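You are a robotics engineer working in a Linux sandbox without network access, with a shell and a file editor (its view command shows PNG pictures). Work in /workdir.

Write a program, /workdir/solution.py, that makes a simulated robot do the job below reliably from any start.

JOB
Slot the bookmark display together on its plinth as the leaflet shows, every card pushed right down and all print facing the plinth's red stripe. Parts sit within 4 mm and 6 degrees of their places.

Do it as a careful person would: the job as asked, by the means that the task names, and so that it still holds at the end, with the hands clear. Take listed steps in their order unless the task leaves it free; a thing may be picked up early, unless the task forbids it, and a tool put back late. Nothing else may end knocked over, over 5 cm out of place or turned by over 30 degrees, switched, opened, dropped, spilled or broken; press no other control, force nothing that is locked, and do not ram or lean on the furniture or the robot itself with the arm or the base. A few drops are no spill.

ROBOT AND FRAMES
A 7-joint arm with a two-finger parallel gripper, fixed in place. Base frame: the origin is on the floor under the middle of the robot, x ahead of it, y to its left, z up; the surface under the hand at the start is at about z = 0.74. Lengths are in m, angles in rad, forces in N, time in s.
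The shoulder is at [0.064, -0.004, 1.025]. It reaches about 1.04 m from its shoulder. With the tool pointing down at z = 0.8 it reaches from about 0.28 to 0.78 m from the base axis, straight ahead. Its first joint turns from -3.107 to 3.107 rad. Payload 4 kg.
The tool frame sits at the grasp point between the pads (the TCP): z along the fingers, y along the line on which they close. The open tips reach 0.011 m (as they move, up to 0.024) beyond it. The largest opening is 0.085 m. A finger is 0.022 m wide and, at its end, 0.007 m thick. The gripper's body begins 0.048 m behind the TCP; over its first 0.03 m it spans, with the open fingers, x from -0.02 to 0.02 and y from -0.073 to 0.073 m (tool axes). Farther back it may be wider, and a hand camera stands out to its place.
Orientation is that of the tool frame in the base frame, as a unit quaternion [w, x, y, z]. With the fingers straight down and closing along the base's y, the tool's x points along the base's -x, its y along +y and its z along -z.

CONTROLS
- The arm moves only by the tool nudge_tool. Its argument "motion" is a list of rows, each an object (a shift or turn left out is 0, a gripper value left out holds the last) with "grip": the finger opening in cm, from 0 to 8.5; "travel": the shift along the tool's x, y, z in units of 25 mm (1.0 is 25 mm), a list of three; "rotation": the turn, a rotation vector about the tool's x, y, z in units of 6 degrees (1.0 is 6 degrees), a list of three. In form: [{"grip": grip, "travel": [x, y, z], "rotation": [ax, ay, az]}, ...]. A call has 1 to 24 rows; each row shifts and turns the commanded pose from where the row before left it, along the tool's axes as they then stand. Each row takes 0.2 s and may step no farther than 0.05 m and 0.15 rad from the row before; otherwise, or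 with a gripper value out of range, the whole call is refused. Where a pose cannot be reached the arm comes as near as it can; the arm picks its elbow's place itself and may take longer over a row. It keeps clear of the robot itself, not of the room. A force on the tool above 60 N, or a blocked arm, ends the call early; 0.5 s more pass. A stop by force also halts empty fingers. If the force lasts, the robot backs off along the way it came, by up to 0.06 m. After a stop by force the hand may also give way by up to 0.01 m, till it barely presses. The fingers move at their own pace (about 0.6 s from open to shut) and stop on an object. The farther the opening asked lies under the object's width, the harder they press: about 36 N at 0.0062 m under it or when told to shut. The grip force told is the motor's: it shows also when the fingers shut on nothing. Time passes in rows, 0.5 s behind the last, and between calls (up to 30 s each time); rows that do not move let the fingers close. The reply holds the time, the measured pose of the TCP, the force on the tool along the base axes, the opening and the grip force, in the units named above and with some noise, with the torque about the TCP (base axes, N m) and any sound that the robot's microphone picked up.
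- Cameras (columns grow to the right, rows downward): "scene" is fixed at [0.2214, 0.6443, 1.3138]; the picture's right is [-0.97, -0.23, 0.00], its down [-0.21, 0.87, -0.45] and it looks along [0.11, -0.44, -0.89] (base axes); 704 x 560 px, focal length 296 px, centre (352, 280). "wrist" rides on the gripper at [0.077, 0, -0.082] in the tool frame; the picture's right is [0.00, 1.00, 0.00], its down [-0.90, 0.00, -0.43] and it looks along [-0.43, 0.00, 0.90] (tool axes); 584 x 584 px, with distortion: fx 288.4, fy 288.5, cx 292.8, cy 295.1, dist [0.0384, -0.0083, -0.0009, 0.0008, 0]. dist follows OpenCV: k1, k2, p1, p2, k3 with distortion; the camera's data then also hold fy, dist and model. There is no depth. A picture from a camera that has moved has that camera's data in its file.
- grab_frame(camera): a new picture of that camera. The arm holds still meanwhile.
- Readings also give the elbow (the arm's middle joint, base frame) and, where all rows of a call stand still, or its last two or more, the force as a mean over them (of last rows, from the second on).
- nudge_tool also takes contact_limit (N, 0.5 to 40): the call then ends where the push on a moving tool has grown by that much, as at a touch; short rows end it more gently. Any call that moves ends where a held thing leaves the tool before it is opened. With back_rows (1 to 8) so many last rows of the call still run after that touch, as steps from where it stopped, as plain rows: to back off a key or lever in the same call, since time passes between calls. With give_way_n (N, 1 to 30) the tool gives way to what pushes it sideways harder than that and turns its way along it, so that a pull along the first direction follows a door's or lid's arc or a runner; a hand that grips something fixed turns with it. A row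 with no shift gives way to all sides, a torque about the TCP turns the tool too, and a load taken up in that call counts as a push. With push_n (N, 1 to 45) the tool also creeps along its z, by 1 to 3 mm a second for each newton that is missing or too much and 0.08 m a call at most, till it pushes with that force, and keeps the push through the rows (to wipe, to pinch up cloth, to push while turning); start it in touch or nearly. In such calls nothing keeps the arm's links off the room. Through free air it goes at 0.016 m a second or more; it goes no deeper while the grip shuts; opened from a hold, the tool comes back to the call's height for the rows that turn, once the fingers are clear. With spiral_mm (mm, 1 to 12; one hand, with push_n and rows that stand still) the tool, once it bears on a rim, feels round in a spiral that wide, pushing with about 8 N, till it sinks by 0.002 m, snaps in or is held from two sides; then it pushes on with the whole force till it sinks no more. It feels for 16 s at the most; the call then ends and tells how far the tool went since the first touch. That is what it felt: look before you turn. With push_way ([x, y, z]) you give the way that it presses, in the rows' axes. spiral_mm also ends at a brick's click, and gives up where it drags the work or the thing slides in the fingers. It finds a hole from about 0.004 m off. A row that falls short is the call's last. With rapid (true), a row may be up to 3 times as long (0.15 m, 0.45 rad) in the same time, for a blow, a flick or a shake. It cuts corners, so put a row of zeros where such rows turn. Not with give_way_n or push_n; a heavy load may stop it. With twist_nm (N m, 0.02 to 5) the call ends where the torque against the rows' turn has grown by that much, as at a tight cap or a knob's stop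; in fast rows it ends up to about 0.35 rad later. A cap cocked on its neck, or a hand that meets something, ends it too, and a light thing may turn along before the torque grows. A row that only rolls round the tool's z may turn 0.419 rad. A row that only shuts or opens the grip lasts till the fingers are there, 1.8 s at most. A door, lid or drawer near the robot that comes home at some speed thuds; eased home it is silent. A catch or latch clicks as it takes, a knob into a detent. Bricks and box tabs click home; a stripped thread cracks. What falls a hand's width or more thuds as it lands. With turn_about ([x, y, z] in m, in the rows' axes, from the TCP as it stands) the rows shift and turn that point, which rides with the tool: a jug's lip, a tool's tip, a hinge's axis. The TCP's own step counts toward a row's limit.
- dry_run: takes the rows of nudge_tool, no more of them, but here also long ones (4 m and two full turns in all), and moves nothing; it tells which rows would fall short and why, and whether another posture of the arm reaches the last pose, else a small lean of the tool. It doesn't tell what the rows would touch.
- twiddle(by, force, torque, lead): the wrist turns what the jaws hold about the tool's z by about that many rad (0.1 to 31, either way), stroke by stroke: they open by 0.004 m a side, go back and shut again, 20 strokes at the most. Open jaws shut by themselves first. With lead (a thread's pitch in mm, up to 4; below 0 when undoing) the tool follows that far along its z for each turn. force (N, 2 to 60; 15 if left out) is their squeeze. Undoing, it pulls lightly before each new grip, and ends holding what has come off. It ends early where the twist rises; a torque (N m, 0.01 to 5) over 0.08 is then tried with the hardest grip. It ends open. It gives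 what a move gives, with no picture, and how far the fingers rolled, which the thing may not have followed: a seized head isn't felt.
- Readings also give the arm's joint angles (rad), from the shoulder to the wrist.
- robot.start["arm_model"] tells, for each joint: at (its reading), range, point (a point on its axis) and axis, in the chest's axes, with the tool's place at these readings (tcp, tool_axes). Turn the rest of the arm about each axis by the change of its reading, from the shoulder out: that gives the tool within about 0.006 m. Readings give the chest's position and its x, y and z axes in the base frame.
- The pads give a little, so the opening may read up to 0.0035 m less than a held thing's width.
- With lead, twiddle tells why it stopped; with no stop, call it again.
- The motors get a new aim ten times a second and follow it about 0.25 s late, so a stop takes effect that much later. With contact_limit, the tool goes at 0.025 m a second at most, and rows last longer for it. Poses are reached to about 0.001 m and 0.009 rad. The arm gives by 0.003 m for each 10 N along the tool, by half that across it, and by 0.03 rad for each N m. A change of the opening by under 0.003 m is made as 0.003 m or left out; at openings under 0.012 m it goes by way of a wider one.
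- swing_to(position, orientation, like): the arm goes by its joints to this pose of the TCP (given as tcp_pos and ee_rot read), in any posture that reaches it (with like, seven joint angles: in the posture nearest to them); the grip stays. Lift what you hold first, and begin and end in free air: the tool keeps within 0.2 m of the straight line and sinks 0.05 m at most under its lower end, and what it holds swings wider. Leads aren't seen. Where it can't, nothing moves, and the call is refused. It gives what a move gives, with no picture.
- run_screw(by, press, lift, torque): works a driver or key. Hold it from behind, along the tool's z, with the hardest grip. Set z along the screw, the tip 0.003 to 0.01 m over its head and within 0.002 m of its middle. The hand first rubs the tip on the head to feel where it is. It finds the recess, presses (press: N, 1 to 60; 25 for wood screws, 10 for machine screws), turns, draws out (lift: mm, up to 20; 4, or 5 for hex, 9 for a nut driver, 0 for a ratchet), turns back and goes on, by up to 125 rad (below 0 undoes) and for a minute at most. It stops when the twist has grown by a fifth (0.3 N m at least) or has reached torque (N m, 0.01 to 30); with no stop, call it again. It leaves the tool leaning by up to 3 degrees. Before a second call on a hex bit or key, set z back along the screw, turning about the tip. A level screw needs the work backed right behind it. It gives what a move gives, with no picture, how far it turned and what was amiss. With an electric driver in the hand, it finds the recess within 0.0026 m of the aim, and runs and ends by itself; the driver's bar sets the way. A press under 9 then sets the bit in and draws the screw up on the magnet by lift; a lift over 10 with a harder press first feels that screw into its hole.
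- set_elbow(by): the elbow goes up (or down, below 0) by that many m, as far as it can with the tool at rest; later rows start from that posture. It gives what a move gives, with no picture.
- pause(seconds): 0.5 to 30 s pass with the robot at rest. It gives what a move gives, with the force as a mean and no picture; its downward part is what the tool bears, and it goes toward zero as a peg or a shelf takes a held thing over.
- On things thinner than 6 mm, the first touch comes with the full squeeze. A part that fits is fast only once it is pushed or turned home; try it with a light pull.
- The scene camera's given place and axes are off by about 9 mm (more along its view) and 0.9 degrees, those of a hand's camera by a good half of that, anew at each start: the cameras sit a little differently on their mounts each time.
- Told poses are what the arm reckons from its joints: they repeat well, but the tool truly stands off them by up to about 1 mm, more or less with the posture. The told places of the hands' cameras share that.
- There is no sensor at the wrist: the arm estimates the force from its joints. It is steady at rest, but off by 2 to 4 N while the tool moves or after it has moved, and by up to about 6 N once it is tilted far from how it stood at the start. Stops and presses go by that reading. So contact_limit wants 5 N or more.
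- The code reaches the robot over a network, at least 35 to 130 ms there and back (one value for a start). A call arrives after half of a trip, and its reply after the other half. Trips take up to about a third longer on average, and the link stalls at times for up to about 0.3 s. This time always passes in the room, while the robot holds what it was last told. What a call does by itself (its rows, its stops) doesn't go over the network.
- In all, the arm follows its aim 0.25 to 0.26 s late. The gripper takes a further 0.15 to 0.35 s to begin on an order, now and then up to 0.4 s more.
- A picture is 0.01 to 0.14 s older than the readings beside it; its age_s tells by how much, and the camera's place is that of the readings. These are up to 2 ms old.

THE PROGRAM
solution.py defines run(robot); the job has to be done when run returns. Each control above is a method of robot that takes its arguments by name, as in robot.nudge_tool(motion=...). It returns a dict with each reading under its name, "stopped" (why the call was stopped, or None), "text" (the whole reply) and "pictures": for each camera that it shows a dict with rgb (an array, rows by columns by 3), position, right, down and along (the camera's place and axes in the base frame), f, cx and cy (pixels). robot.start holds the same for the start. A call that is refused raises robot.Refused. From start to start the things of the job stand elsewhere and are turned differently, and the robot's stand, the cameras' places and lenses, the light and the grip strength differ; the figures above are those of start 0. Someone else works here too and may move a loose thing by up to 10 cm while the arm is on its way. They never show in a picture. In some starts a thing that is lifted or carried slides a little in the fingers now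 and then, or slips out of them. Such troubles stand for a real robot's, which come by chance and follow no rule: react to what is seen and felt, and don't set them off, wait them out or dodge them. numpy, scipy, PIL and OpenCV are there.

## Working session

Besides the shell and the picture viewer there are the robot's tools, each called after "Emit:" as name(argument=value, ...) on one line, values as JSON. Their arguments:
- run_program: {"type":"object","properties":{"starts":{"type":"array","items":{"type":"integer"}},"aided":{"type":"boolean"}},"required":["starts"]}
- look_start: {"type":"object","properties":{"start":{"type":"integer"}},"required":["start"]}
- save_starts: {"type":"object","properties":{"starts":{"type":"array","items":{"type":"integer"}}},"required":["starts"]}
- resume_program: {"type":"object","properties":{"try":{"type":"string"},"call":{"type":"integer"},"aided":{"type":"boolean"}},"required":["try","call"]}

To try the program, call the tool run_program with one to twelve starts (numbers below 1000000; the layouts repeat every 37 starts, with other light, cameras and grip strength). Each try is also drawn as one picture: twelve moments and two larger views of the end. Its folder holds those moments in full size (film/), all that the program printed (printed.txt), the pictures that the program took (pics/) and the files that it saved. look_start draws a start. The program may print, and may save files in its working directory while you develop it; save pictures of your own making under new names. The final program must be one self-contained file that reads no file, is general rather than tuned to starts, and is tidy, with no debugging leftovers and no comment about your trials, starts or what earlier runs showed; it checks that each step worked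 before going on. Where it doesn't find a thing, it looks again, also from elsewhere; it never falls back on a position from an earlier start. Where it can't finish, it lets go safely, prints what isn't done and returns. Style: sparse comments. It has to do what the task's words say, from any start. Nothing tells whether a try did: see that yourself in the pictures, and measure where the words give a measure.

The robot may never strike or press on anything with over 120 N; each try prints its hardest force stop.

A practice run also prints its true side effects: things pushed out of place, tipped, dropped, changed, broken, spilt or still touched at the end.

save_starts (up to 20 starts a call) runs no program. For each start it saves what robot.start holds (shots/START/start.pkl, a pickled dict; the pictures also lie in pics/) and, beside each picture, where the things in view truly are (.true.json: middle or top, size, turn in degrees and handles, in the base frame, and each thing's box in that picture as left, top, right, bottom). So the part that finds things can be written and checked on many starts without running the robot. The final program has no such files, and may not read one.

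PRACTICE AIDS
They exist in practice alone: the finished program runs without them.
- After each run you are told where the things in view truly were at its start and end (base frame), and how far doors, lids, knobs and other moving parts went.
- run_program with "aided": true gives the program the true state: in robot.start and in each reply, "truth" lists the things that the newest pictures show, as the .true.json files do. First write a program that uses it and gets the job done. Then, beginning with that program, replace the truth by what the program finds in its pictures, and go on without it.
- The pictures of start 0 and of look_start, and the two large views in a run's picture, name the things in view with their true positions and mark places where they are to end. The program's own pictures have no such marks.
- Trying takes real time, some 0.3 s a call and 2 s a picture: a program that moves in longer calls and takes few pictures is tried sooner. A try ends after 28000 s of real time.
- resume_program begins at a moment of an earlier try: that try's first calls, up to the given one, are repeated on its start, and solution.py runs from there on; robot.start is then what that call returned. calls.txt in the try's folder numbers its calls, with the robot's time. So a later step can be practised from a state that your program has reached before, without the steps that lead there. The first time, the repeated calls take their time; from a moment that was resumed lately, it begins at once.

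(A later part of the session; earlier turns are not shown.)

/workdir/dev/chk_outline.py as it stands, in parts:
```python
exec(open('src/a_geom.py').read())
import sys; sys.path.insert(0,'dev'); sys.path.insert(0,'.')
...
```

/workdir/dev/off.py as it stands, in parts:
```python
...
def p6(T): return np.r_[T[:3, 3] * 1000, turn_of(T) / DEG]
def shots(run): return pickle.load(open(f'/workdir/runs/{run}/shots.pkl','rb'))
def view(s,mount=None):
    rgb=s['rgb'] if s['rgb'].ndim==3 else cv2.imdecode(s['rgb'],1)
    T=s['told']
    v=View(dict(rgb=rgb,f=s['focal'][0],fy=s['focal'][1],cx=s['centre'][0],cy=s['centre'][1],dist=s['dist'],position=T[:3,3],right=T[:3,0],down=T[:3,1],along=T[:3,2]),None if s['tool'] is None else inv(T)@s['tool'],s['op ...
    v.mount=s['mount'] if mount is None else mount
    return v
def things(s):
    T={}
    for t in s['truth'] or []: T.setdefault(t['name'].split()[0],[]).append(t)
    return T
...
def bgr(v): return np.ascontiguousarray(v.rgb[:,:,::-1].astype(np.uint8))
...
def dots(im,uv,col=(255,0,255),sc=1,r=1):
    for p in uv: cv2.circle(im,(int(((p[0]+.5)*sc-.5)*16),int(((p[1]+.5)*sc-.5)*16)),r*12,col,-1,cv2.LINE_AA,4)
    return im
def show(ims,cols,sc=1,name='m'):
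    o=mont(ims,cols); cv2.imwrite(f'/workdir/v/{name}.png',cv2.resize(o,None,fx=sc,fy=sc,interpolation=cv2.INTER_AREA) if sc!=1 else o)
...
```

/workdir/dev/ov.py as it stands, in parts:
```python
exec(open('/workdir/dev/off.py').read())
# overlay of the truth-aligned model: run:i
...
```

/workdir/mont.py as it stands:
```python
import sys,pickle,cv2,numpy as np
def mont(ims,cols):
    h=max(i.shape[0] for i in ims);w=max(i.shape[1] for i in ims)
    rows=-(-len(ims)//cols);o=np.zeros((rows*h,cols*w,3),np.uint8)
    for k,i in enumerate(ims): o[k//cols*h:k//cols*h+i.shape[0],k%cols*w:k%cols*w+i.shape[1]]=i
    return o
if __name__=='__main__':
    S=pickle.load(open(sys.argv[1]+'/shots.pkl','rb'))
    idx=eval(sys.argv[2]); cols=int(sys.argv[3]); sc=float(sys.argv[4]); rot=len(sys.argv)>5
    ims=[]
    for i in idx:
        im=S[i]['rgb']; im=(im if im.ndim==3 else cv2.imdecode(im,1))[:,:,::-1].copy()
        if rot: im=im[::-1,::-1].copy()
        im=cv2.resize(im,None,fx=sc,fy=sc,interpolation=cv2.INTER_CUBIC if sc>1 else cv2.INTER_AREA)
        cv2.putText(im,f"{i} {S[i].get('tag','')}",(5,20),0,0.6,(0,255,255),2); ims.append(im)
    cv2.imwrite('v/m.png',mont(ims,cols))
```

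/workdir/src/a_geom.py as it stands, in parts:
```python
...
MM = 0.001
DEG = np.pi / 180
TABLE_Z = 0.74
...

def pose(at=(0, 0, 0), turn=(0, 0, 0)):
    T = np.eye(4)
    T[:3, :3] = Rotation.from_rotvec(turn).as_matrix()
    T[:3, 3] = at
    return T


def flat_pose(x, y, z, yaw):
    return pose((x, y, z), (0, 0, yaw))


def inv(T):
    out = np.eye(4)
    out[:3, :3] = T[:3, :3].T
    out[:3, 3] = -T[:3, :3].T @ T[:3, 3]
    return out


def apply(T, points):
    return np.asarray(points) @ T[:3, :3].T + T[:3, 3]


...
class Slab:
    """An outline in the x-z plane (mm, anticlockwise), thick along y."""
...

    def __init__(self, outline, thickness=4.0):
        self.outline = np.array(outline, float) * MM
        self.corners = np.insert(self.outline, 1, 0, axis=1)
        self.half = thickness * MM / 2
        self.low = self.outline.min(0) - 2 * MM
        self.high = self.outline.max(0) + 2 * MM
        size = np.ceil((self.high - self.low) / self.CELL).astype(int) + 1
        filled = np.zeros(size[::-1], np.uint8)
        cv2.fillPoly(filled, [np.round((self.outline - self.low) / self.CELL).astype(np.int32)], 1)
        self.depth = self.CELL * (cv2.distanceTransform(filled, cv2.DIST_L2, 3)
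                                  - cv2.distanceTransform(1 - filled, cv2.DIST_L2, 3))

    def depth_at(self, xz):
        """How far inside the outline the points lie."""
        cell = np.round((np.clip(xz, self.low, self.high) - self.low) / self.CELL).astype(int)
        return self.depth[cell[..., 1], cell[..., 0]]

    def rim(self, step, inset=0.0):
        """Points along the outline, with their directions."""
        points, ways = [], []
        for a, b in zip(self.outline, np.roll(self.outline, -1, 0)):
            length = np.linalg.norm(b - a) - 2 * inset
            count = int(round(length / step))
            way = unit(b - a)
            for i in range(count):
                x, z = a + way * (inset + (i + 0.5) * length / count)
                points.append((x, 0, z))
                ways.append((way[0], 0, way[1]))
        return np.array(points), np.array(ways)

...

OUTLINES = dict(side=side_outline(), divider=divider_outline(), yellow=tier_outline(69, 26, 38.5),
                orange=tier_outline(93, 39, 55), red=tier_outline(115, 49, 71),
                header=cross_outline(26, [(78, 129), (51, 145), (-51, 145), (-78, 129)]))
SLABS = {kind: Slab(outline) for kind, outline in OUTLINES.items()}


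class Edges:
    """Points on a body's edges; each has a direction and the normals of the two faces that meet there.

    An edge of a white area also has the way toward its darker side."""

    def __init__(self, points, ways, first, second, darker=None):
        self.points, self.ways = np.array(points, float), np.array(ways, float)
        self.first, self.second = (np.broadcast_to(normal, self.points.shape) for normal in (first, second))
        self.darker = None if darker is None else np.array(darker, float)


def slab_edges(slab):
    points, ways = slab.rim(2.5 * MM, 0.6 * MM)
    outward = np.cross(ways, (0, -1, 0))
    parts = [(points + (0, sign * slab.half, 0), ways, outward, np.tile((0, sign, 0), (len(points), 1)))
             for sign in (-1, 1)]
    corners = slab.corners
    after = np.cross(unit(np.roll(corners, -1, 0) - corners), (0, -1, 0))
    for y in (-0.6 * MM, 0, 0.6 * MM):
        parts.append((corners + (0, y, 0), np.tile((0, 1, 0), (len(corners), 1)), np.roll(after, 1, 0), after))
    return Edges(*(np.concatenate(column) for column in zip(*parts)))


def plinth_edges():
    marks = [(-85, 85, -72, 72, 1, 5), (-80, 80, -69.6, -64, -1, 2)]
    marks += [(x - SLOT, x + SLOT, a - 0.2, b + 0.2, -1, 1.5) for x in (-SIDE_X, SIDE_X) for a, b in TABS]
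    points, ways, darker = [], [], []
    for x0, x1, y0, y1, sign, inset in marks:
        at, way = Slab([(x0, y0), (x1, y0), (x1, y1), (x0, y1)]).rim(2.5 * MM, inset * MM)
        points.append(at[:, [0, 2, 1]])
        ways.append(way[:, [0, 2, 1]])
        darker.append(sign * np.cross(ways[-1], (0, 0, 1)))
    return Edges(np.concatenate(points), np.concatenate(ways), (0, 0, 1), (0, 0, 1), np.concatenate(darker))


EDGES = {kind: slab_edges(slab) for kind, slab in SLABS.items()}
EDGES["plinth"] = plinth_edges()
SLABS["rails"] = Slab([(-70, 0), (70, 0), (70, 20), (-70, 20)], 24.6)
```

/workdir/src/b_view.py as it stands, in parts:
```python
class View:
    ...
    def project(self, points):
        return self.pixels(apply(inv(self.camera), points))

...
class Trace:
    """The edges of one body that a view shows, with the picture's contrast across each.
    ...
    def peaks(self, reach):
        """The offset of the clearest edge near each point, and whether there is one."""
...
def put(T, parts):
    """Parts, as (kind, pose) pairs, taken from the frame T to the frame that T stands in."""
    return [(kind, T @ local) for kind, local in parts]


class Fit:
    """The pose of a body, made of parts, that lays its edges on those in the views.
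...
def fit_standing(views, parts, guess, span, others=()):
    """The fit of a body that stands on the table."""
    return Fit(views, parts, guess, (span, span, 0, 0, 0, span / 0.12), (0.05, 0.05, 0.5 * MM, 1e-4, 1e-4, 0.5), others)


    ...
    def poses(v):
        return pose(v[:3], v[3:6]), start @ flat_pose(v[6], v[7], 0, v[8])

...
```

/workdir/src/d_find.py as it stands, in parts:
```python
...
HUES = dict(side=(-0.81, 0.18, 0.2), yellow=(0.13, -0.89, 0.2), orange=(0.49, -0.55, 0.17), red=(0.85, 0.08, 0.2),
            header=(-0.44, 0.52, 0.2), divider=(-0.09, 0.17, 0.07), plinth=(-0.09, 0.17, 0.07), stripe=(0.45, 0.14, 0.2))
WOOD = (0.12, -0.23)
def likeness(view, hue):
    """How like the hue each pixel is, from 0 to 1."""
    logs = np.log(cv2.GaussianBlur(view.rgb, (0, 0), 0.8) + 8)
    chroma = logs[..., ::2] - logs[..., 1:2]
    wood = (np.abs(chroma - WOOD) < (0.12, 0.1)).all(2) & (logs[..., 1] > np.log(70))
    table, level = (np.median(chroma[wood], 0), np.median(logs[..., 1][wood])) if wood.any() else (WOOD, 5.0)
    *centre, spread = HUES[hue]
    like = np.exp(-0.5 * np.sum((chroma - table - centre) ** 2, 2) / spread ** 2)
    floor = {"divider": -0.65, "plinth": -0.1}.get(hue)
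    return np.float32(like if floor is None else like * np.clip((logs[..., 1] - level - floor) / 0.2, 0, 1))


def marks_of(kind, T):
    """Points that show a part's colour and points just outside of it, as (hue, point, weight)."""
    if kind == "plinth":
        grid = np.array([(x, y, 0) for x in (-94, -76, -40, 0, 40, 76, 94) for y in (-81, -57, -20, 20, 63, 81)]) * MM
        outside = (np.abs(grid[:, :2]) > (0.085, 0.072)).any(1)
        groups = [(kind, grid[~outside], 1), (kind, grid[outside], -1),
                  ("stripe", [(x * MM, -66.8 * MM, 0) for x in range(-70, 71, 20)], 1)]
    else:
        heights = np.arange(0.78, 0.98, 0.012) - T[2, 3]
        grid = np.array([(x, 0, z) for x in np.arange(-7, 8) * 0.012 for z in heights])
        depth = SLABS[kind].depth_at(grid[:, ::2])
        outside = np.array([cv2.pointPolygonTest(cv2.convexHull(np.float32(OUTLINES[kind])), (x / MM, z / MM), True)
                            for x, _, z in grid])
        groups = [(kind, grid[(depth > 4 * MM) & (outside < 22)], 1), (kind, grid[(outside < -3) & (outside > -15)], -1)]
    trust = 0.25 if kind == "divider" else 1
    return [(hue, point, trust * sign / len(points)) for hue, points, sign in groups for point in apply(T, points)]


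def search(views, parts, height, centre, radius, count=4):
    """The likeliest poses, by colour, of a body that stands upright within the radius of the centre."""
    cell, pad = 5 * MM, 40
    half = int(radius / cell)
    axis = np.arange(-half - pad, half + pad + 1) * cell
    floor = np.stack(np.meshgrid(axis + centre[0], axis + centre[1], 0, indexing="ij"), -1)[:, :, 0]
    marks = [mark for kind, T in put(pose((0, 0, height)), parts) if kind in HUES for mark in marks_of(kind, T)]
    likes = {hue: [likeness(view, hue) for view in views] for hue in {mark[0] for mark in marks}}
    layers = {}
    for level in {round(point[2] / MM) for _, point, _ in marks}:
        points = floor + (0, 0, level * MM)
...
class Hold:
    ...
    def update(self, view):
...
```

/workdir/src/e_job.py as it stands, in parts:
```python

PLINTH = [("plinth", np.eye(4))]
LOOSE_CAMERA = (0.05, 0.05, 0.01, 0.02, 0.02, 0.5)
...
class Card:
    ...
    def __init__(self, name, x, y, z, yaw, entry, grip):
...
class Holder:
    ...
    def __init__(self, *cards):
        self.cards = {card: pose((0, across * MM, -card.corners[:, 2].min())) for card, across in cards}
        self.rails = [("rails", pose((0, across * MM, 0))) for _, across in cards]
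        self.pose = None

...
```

Emit:
run_program(starts=[16], aided=true)

```text
start 16: the program ran to its end; ended at 107 s after 51 calls; force stops 0; side effects: none; picture: runs/032_start16/film.png
truly, at the start (base frame, m): display plinth middle [0.427, 0.398, 0.746], turned -34.0 degrees; yellow tier card middle [0.498, 0.204, 0.781], turned -66.0 degrees; orange tier card middle [0.542, 0.223, 0.793], turned -66.0 degrees; red tier card middle [0.586, 0.242, 0.804], turned -66.0 degrees; header card middle [0.63, 0.262, 0.818], turned -66.0 degrees; side card middle [0.261, 0.555, 0.809], turned -35.0 degrees; side card middle [0.171, 0.618, 0.809], turned -35.0 degrees; divider card middle [0.211, 0.578, 0.813], turned -35.0 degrees; grooved card holder middle [0.564, 0.233, 0.753], turned -66.0 degrees; bookmark display leaflet middle [0.623, 0.513, 0.873], turned -47.0 degrees
truly, at the end (base frame, m): display plinth middle [0.427, 0.398, 0.746], turned -34.0 degrees; yellow tier card middle [0.498, 0.204, 0.781], turned -66.0 degrees; orange tier card middle [0.542, 0.223, 0.793], turned -66.0 degrees; red tier card middle [0.586, 0.242, 0.804], turned -66.0 degrees; header card middle [0.63, 0.262, 0.818], turned -66.0 degrees; side card middle [0.261, 0.555, 0.809], turned -35.0 degrees; side card middle [0.171, 0.618, 0.809], turned -35.0 degrees; divider card middle [0.211, 0.578, 0.813], turned -35.0 degrees; grooved card holder middle [0.564, 0.233, 0.753], turned -66.0 degrees
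[('display ', [0.427, 0.398, 0.746]), ('yellow t', [0.498, 0.204, 0.781]), ('orange t', [0.542, 0.223, 0.793]), ('red tier', [0.586, 0.242, 0.804]), ('header c', [0.63, 0.262, 0.818]), ('side car', [0.261, 0.555, 0.809]), ('side car', [0.171, 0.618, 0.809]), ('divider ', [0.211, 0.578, 0.813]), ('grooved ', [0.564, 0.233, 0.753]), ('bookmark', [0.623, 0.513, 0.873])]
0.014 90 True True z 24.2 pitch 89.8 F [ 0.3 -0.8  0.9] [-0.1 -1.   1.5] q [0.06, 1.12, -0.02, 0.9, 0.02, 1.13, 1.64] 0.0137
0.014 60 True True z 27.1 pitch 60.2 F [ 1.4 -0.8  1.1] [-0.4 -1.7  0.6] q [0.0, 0.89, -0.07, 1.63, -0.1, 0.11, 1.8] 0.014
0.014 45 True True z 25.8 pitch 45.1 F [ 0.8 -1.6  1.3] [ 1.3 -1.3  1.8] q [-0.03, 0.92, -0.09, 1.86, 0.12, -0.42, 1.61] 0.0137
0.014 36 True True z 25.7 pitch 36.1 F [ 2.  -0.7  2.4] [ 0.9 -0.4  3.3] q [0.08, 0.99, 0.08, 1.96, 0.21, -0.76, 1.44] 0.0137
0.014 30 True True z 24.9 pitch 30.2 F [ 0.8 -1.6  1.8] [ 0.7 -1.6  2.9] q [0.05, 1.05, 0.05, 1.99, 0.17, -0.96, 1.5] 0.0137
0.014 25 True True z 29.9 pitch 25.1 F [ 0.8 -0.9  1.1] [ 0.3 -1.   3.8] q [0.04, 1.1, 0.04, 2.01, 0.16, -1.11, 1.52] 0.014
0.03 90 True True z 23.4 pitch 89.7 F [ 1.5 -2.3 -0.3] [-0.7 -0.3  2. ] q [0.06, 1.12, -0.04, 0.89, 0.04, 1.13, 1.63] 0.0297
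0.03 60 True True z 30.5 pitch 60.1 F [ 0.6 -1.2  0.8] [ 1.6 -1.5  1.7] q [-0.01, 0.88, -0.08, 1.63, -0.09, 0.11, 1.79] 0.03
0.03 45 True True z 31.0 pitch 45.0 F [ 0.2 -1.1  1.5] [ 0.3 -0.4  2.7] q [-0.03, 0.92, -0.09, 1.86, 0.13, -0.42, 1.6] 0.0297
0.03 36 True True z 31.6 pitch 36.3 F [ 0.  -0.2  2.8] [ 0.6 -1.5  3.2] q [0.07, 0.97, 0.08, 1.96, 0.22, -0.74, 1.44] 0.0297
0.03 30 True True z 31.0 pitch 30.0 F [-0.6 -1.   2.4] [ 0.6 -2.3  4.8] q [0.06, 1.04, 0.06, 2.0, 0.18, -0.95, 1.49] 0.0297
0.03 25 True True z 31.3 pitch 24.9 F [ 0.8 -1.2  1.8] [ 1.1 -1.7  2.8] q [0.04, 1.1, 0.04, 2.02, 0.17, -1.12, 1.52] 0.0297
t 107.0 calls 51
```

```bash
cd /workdir && cp -r src /workdir/dev/src_v1 && python3 - <<'E'
import re
p='src/a_geom.py'; s=open(p).read()
s=s.replace('''    def rim(self, step, inset=0.0):''','''    def distance(self, points):
        """How far outside the slab the points lie; below zero inside it."""
        xz = points[..., ::2]
        beyond = np.linalg.norm(xz - np.clip(xz, self.low, self.high), axis=-1)
        flat, across = beyond - self.depth_at(xz), np.abs(points[..., 1]) - self.half
        return np.where((flat > 0) & (across > 0), np.hypot(flat, across), np.maximum(flat, across))

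    def rim(self, step, inset=0.0):''')
s=s.replace('''    def __init__(self, outline, thickness=4.0):
        self.outline''','''    def __init__(self, outline, thickness=4.0):
        self.outline''')
s=s.replace('''OUTLINES = dict(side''','''def box(x0, x1, z0, z1):
    return [(x0, z0), (x1, z0), (x1, z1), (x0, z1)]


GROOVE = [(-20, -6), (20, -6), (20, 0), (12.3, 0), (12.3, 20), (2.3, 20), (2.3, 0),
          (-2.3, 0), (-2.3, 20), (-12.3, 20), (-12.3, 0), (-20, 0)]
OUTLINES = dict(side''')
s=s.replace('''SLABS = {kind: Slab(outline) for kind, outline in OUTLINES.items()}
''','''SLABS = {kind: Slab(outline) for kind, outline in OUTLINES.items()}
SLABS.update(groove=Slab(GROOVE, 140), block=Slab(box(-85, 85, -72, 72), 12), leaflet=Slab(box(-210, 210, 0, 320), 6))
''')
s=s.replace('''Slab([(x0, y0), (x1, y0), (x1, y1), (x0, y1)])''','''Slab(box(x0, x1, y0, y1))''')
s=s.replace('''    for y in (-0.6 * MM, 0, 0.6 * MM):
''','''    for y in np.linspace(-1, 1, max(3, int(slab.half / (2 * MM)))) * (slab.half - 1.4 * MM):
''')
s=s.replace('''EDGES = {kind: slab_edges(slab) for kind, slab in SLABS.items()}
EDGES["plinth"] = plinth_edges()
SLABS["rails"] = Slab([(-70, 0), (70, 0), (70, 20), (-70, 20)], 24.6)
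''','''EDGES = {kind: slab_edges(slab) for kind, slab in SLABS.items() if kind != "block"}
EDGES["plinth"] = plinth_edges()
''')
open(p,'w').write(s)
p='src/e_job.py'; s=open(p).read()
s=s.replace('''self.rails = [("rails", pose((0, across * MM, 0))) for _, across in cards]''','''self.rails = [("groove", flat_pose(0, across * MM, 0, np.pi / 2)) for _, across in cards]''')
s=s.replace('''PLINTH = [("plinth", np.eye(4))]''','''PLINTH = [("plinth", np.eye(4)), ("block", pose((0, 0, -0.006), (np.pi / 2, 0, 0)))]''')
open(p,'w').write(s)
E
cat dev/ov.py; cat > /tmp/a.py <<'E'
exec(open('/workdir/dev/off.py').read())
ims=[]
for r,i in [('031_start16',-3),('031_start16',-4),('031_start12',-2)]:
    S=shots(r); s=S[i]; v=view(s)
    h=1 if '16' in r else 0
    parts=[("groove", flat_pose(0, a * MM, 0, np.pi / 2)) for a in ((-72,-24,24,72) if h else (-55,0,55))]
    t=time.time(); f=fit_standing([v],parts,s['holders'][h],0.008); print(f.share,f.count,p6(inv(s['holders'][h])@f.pose),time.time()-t)
    im=cv2.resize(bgr(v),None,fx=4,fy=4,interpolation=cv2.INTER_CUBIC)
    for k,T in put(f.pose,parts):
        tr=Trace(v,EDGES[k],lambda _:inv(v.camera)@T,None,put(f.pose,parts),2)
        off,found=tr.peaks(2)
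        ok=found&(abs(off)<0.9)
        dots(im,tr.uv[ok],(0,255,0),4,2); dots(im,tr.uv[~ok],(0,0,255),4,2)
    c=(v.project(f.pose[:3,3])*4).astype(int); x,y=np.clip(c-400,0,2336-800)
    ims.append(im[y:y+800,x:x+800])
show(ims,3,0.8)
E
python3 /tmp/a.py
```

```text
exec(open('/workdir/dev/off.py').read())
# overlay of the truth-aligned model: run:i
ims=[]
for a in sys.argv[3:]:
    run,idx=a.split(':'); S=shots(run)
    for i in map(int,idx.split(',')):
        s=S[i]; v=view(s); kind=s['card'].split()[0]
        T=[p for k,p,pl in s['cards'] if k==kind and not pl][0]
        others=[(k,p) for k,p,pl in s['cards'] if p is not T and p is not None]
        fit=fit_standing([v],[(kind,np.eye(4))],T,0.012,others)
        tr=Trace(v,EDGES[kind],lambda x:inv(v.camera)@fit.pose,np.zeros(6),others+[(kind,fit.pose)],1.5)
        off,found=tr.peaks(1.5); ok=found&(np.abs(off)<0.9)
        im=cv2.resize(bgr(v),None,fx=2,fy=2,interpolation=cv2.INTER_CUBIC)
        dots(im,tr.uv[ok],(0,255,0),2); dots(im,tr.uv[~ok],(255,0,255),2)
        c=(tr.uv.mean(0)*2).astype(int); x0,y0=np.clip(c-400,0,1168-800)
        ims.append(label(np.ascontiguousarray(im[y0:y0+800,x0:x0+800]),f'{run}:{i} {fit.share:.2f}'))
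show(ims,int(sys.argv[1]),float(sys.argv[2]))
0.6748670212765957 1504 [-0.58 -0.35 -1.13 -0.    0.   -0.28] 0.19633197784423828
0.650936329588015 1335 [-0.18  0.09 -0.77  0.    0.   -0.29] 0.13588881492614746
0.5073126142595978 1094 [-0.02  0.49 -0.72 -0.   -0.    0.16] 0.14119648933410645
```

View /workdir/v/m.png

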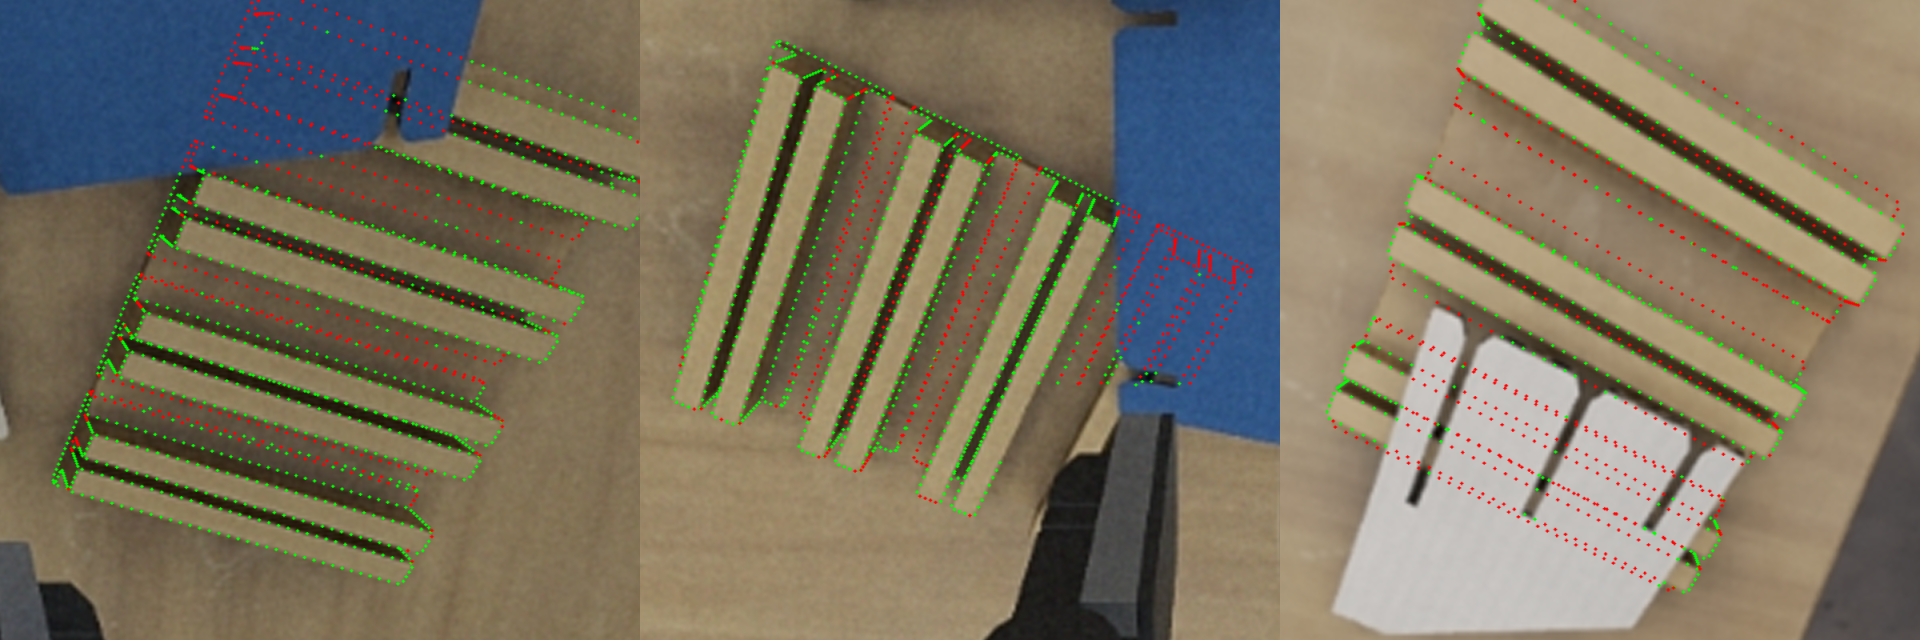

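```bash
cd /workdir && python3 - <<'E'
p='src/a_geom.py'; s=open(p).read()
s=s.replace('''def slab_edges(slab):''','''def slab_edges(slab, above=-1.0):''')
s=s.replace('''    return Edges(*(np.concatenate(column) for column in zip(*parts)))
''','''    columns = [np.concatenate(column) for column in zip(*parts)]
    return Edges(*(column[columns[0][:, 2] > above] for column in columns))
''')
s=s.replace('''EDGES = {kind: slab_edges(slab) for kind, slab in SLABS.items() if kind != "block"}
EDGES["plinth"] = plinth_edges()
''','''EDGES = {kind: slab_edges(SLABS[kind]) for kind in (*OUTLINES, "leaflet")}
EDGES.update(plinth=plinth_edges(), groove=slab_edges(SLABS["groove"], above=0.019))
''')
open(p,'w').write(s)
E
cat > /tmp/a.py <<'E'
exec(open('/workdir/dev/off.py').read())
ims=[]
for r in ['031_start16','031_start12','031_start9','031_start1','031_start18']:
    S=shots(r); vs=[view(s) for s in S[-8:-1]]; s=S[-2]
    others=[(k,p) for k,p,pl in s['cards']]
    for h in (0,1):
        parts=[("groove", flat_pose(0, a * MM, 0, np.pi / 2)) for a in ((-72,-24,24,72) if h else (-55,0,55))]
        f=Fit(vs,parts,s['holders'][h],(0.005,0.005,0,0,0,0.05),(.05,.05,.05,1e-4,1e-4,.5),others); print(r,h,round(f.share,2),f.count,p6(inv(s['holders'][h])@f.pose))
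    t=[t for x in S for t in things(x).get('bookmark',[])][0]
    L=flat_pose(*t['centre'][:2],0.74,t['yaw']*DEG)
    G=L@pose((0,-0.093,0.003),(-35*DEG,0,0))
    f=Fit(vs,[('leaflet',np.eye(4))],G,(0.005,0.005,0.005,0.03,0,0),(.05,.05,.05,.5,1e-2,.5),others); print('  leaflet',f.share,f.count,p6(inv(L)@f.pose))
    if len(ims)<4:
      for v in vs[:1]+vs[5:6]:
        im=bgr(v)
        tr=Trace(v,EDGES['leaflet'],lambda _:inv(v.camera)@f.pose,None,others+[('leaflet',f.pose)],2)
        off,found=tr.peaks(2); ok=found&(abs(off)<0.9)
        dots(im,tr.uv[ok],(0,255,0),1,1); dots(im,tr.uv[~ok],(0,0,255),1,1); ims.append(im)
show(ims,2,1.2)
E
python3 /tmp/a.py
```

```text
031_start16 0 0.99 1133 [-0.05  2.21 -1.93 -0.    0.   -0.67]
031_start16 1 0.88 2493 [-0.93  0.04 -0.14 -0.    0.   -0.27]
  leaflet 0.5842931937172775 955 [ -1.34 -91.51  -1.99 -30.5    0.76   0.41]
031_start12 0 0.8 2159 [-0.12  0.3  -1.33  0.   -0.    0.15]
031_start12 1 0.96 1234 [ 0.06 -0.   -0.78 -0.    0.   -0.24]
  leaflet 0.996309963099631 813 [ -0.12 -93.95   3.39 -28.39  -0.17   0.26]
031_start9 0 0.87 941 [-0.7   1.16 -1.79  0.   -0.   -0.24]
031_start9 1 0.79 1320 [-0.04  0.15 -1.64 -0.   -0.   -0.36]
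  leaflet 0.8228822882288229 909 [  1.03 -93.69   1.06 -29.54   0.08  -0.38]
031_start1 0 0.94 709 [ 0.17 -0.04 -0.16 -0.    0.    0.04]
031_start1 1 0.85 1472 [-0.4  -0.14 -0.98  0.    0.   -0.02]
  leaflet 0.8166804293971924 1211 [  4.36 -92.99   0.44 -32.56   0.02  -0.34]
031_start18 0 0.98 1148 [ 0.14  0.26 -1.32 -0.   -0.   -0.08]
031_start18 1 0.9 1274 [-0.23 -0.08 -0.99  0.    0.    0.02]
  leaflet 0.9601476014760147 1355 [  0.51 -93.91   3.53 -29.61   0.08  -0.29]
```

View /workdir/v/m.png

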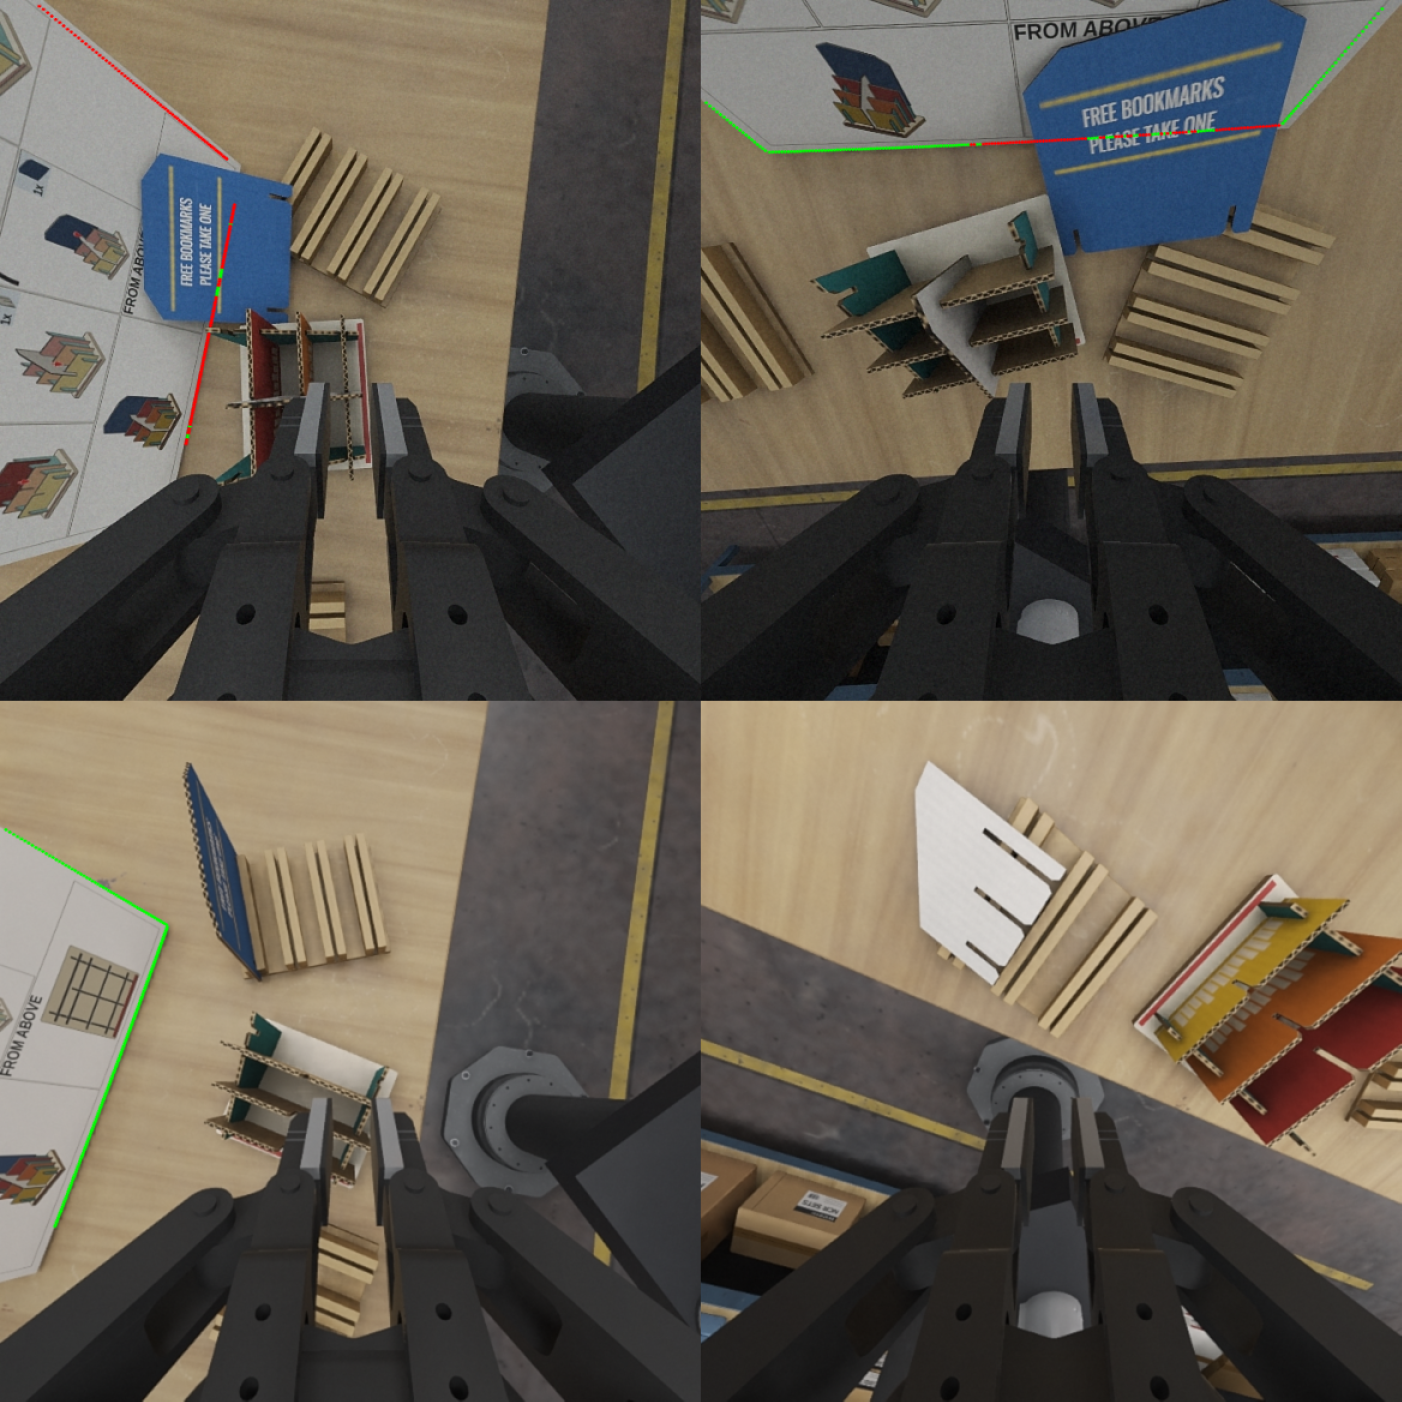

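```bash
cd /workdir && python3 - <<'E'
p='src/a_geom.py'; s=open(p).read()
s=s.replace("box(-210, 210, 0, 320), 6","box(-210, 210, 0, 297), 6")
s=s.replace('''class Edges:
''','''def clearance(solids, points):
    """How far the points are from the nearest solid; solids are (kind, pose) pairs."""
    return np.min([SLABS[kind].distance(apply(inv(T), points)) for kind, T in solids if kind in SLABS], 0)


class Edges:
''')
s=s.replace('''def inv(T):
    out = np.eye(4)
    out[:3, :3] = T[:3, :3].T
    out[:3, 3] = -T[:3, :3].T @ T[:3, 3]
    return out


def apply(T, points):
    return np.asarray(points) @ T[:3, :3].T + T[:3, 3]
''','''def inv(T):
    return np.linalg.inv(T)


def apply(T, points):
    """The points under a pose, or under each of a stack of poses."""
    return np.asarray(points) @ T[..., :3, :3].swapaxes(-1, -2) + (T[:3, 3] if T.ndim == 2 else T[:, None, :3, 3])
''')
s=s.replace('''def pose(at=(0, 0, 0), turn=(0, 0, 0)):
    T = np.eye(4)
    T[:3, :3] = Rotation.from_rotvec(turn).as_matrix()
    T[:3, 3] = at
    return T
''','''def pose(at=(0, 0, 0), turn=(0, 0, 0)):
    """A pose as a 4 by 4 matrix, or a stack of them."""
    T = np.zeros(max(np.shape(at)[:-1], np.shape(turn)[:-1]) + (4, 4))
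    T[..., :3, :3] = Rotation.from_rotvec(np.array(turn, float)).as_matrix()
    T[..., :3, 3], T[..., 3, 3] = at, 1
    return T
''')
open(p,'w').write(s)
p='src/d_find.py'; s=open(p).read()
s=s.replace('''plinth=(-0.09, 0.17, 0.07), stripe=(0.45, 0.14, 0.2))''','''plinth=(-0.09, 0.17, 0.07), stripe=(0.45, 0.14, 0.2),
            leaflet=(-0.09, 0.2, 0.08), kraft=(0.03, -0.08, 0.15))''')
s=s.replace('''{"divider": -0.65, "plinth": -0.1}''','''{"divider": -0.65, "plinth": -0.1, "leaflet": -0.4}''')
s=s.replace('''    else:
        heights =''','''    elif kind == "leaflet":
        grid = np.array([(x, 0, z) for x in (-225, *range(-195, 196, 65), 225) for z in (-15, 15, 60, 120)]) * MM
        inside = SLABS[kind].distance(grid) < 0
        groups = [(kind, grid[inside], 1), (kind, grid[~inside], -1)]
    else:
        heights =''')
s=s.replace("cell, pad = 5 * MM, 40","cell, pad = 5 * MM, 50")
open(p,'w').write(s)
E
cat > /tmp/a.py <<'E'
exec(open('/workdir/dev/off.py').read())
LEAFLET=[("leaflet", pose((0,0,0.003),(-28*DEG,0,0)))]
CASES=['023_start0','024_start4','024_start6','024_start8','026_start25']+['031_start%d'%i for i in (1,3,7,9,12,15,16,18,20)]
for r in CASES:
    S=shots(r); s=[x for x in S if x['tool'] is not None][-1]
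    vs=[view(x) for x in S if 'find_holders' in x['tag']][-4:]
    others=[(k,p) for k,p,pl in s['cards']]
    t=[t for x in S for t in things(x).get('bookmark',[])][0]
    L=flat_pose(*t['centre'][:2],0.74,t['yaw']*DEG)@pose((0,-0.094,0))
    t0=time.time()
    fs=[fit_standing(vs,LEAFLET,g,0.015,others) for g in search(vs,LEAFLET,TABLE_Z,s['plinth'][:3,3],0.4,2)]
    print(r,[(round(f.share,2),f.count,p6(inv(L)@f.pose).round(1).tolist()) for f in fs],round(time.time()-t0,1))
E
python3 /tmp/a.py
```

```text
023_start0 [(np.float64(0.81), 680, [-0.2, 0.3, -1.4, -0.0, -0.0, 0.5]), (np.float64(0.81), 680, [-0.2, 0.3, -1.4, -0.0, -0.0, 0.5])] 0.4
024_start4 [(np.float64(0.82), 643, [-0.3, -0.0, -0.2, -0.0, -0.0, 0.2]), (np.float64(0.82), 643, [-0.3, -0.0, -0.2, -0.0, -0.0, 0.2])] 0.4
024_start6 [(np.float64(0.91), 841, [1.9, 0.1, -3.4, -0.0, -0.0, 0.0]), (np.float64(0.82), 839, [2.1, 0.5, -3.4, -0.0, -0.0, 0.2])] 0.5
024_start8 [(np.float64(0.76), 666, [-0.3, 2.1, -0.1, -0.0, -0.0, -0.1]), (np.float64(0.35), 673, [0.3, -6.0, 0.5, 0.0, -0.0, 2.2])] 0.4
026_start25 [(np.float64(0.67), 802, [2.1, 0.2, -0.6, -0.0, -0.0, 0.0]), (np.float64(0.67), 802, [2.1, 0.2, -0.6, -0.0, -0.0, 0.0])] 0.4
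031_start1 [(np.float64(0.77), 731, [0.7, 1.3, -1.7, -0.0, 0.0, 0.0]), (np.float64(0.77), 730, [0.7, 1.2, -1.7, -0.0, 0.0, 0.1])] 0.4
031_start3 [(np.float64(0.87), 737, [3.7, 2.6, 1.0, -0.0, 0.0, -0.4]), (np.float64(0.87), 737, [3.7, 2.6, 1.0, -0.0, 0.0, -0.4])] 0.4
031_start7 [(np.float64(0.94), 633, [0.3, 2.5, -0.4, -0.0, 0.0, 0.4]), (np.float64(0.94), 633, [0.3, 2.5, -0.4, -0.0, 0.0, 0.4])] 0.4
031_start9 [(np.float64(0.8), 660, [1.1, 0.7, -1.8, -0.0, -0.0, -0.2]), (np.float64(0.81), 660, [1.1, 0.7, -1.8, -0.0, -0.0, -0.2])] 0.4
031_start12 [(np.float64(0.99), 648, [-0.1, 0.4, 0.1, -0.0, -0.0, 0.3]), (np.float64(0.99), 648, [-0.1, 0.4, 0.1, -0.0, -0.0, 0.3])] 0.4
031_start15 [(np.float64(0.77), 670, [-0.0, 1.2, -0.5, -0.0, 0.0, 0.2]), (np.float64(0.79), 670, [0.0, 1.1, -0.6, -0.0, 0.0, 0.2])] 0.4
031_start16 [(np.float64(0.61), 482, [0.7, 2.0, -0.7, -0.0, -0.0, 0.4]), (np.float64(0.61), 482, [0.7, 2.0, -0.7, -0.0, -0.0, 0.4])] 0.5
031_start18 [(np.float64(0.89), 811, [0.7, 0.5, 0.1, -0.0, 0.0, -0.3]), (np.float64(0.89), 811, [0.7, 0.5, 0.1, -0.0, 0.0, -0.3])] 0.5
031_start20 [(np.float64(0.84), 838, [1.4, 2.2, -1.1, -0.0, -0.0, 0.4]), (np.float64(0.81), 838, [1.4, 2.0, -1.0, -0.0, 0.0, 0.4])] 0.4
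```

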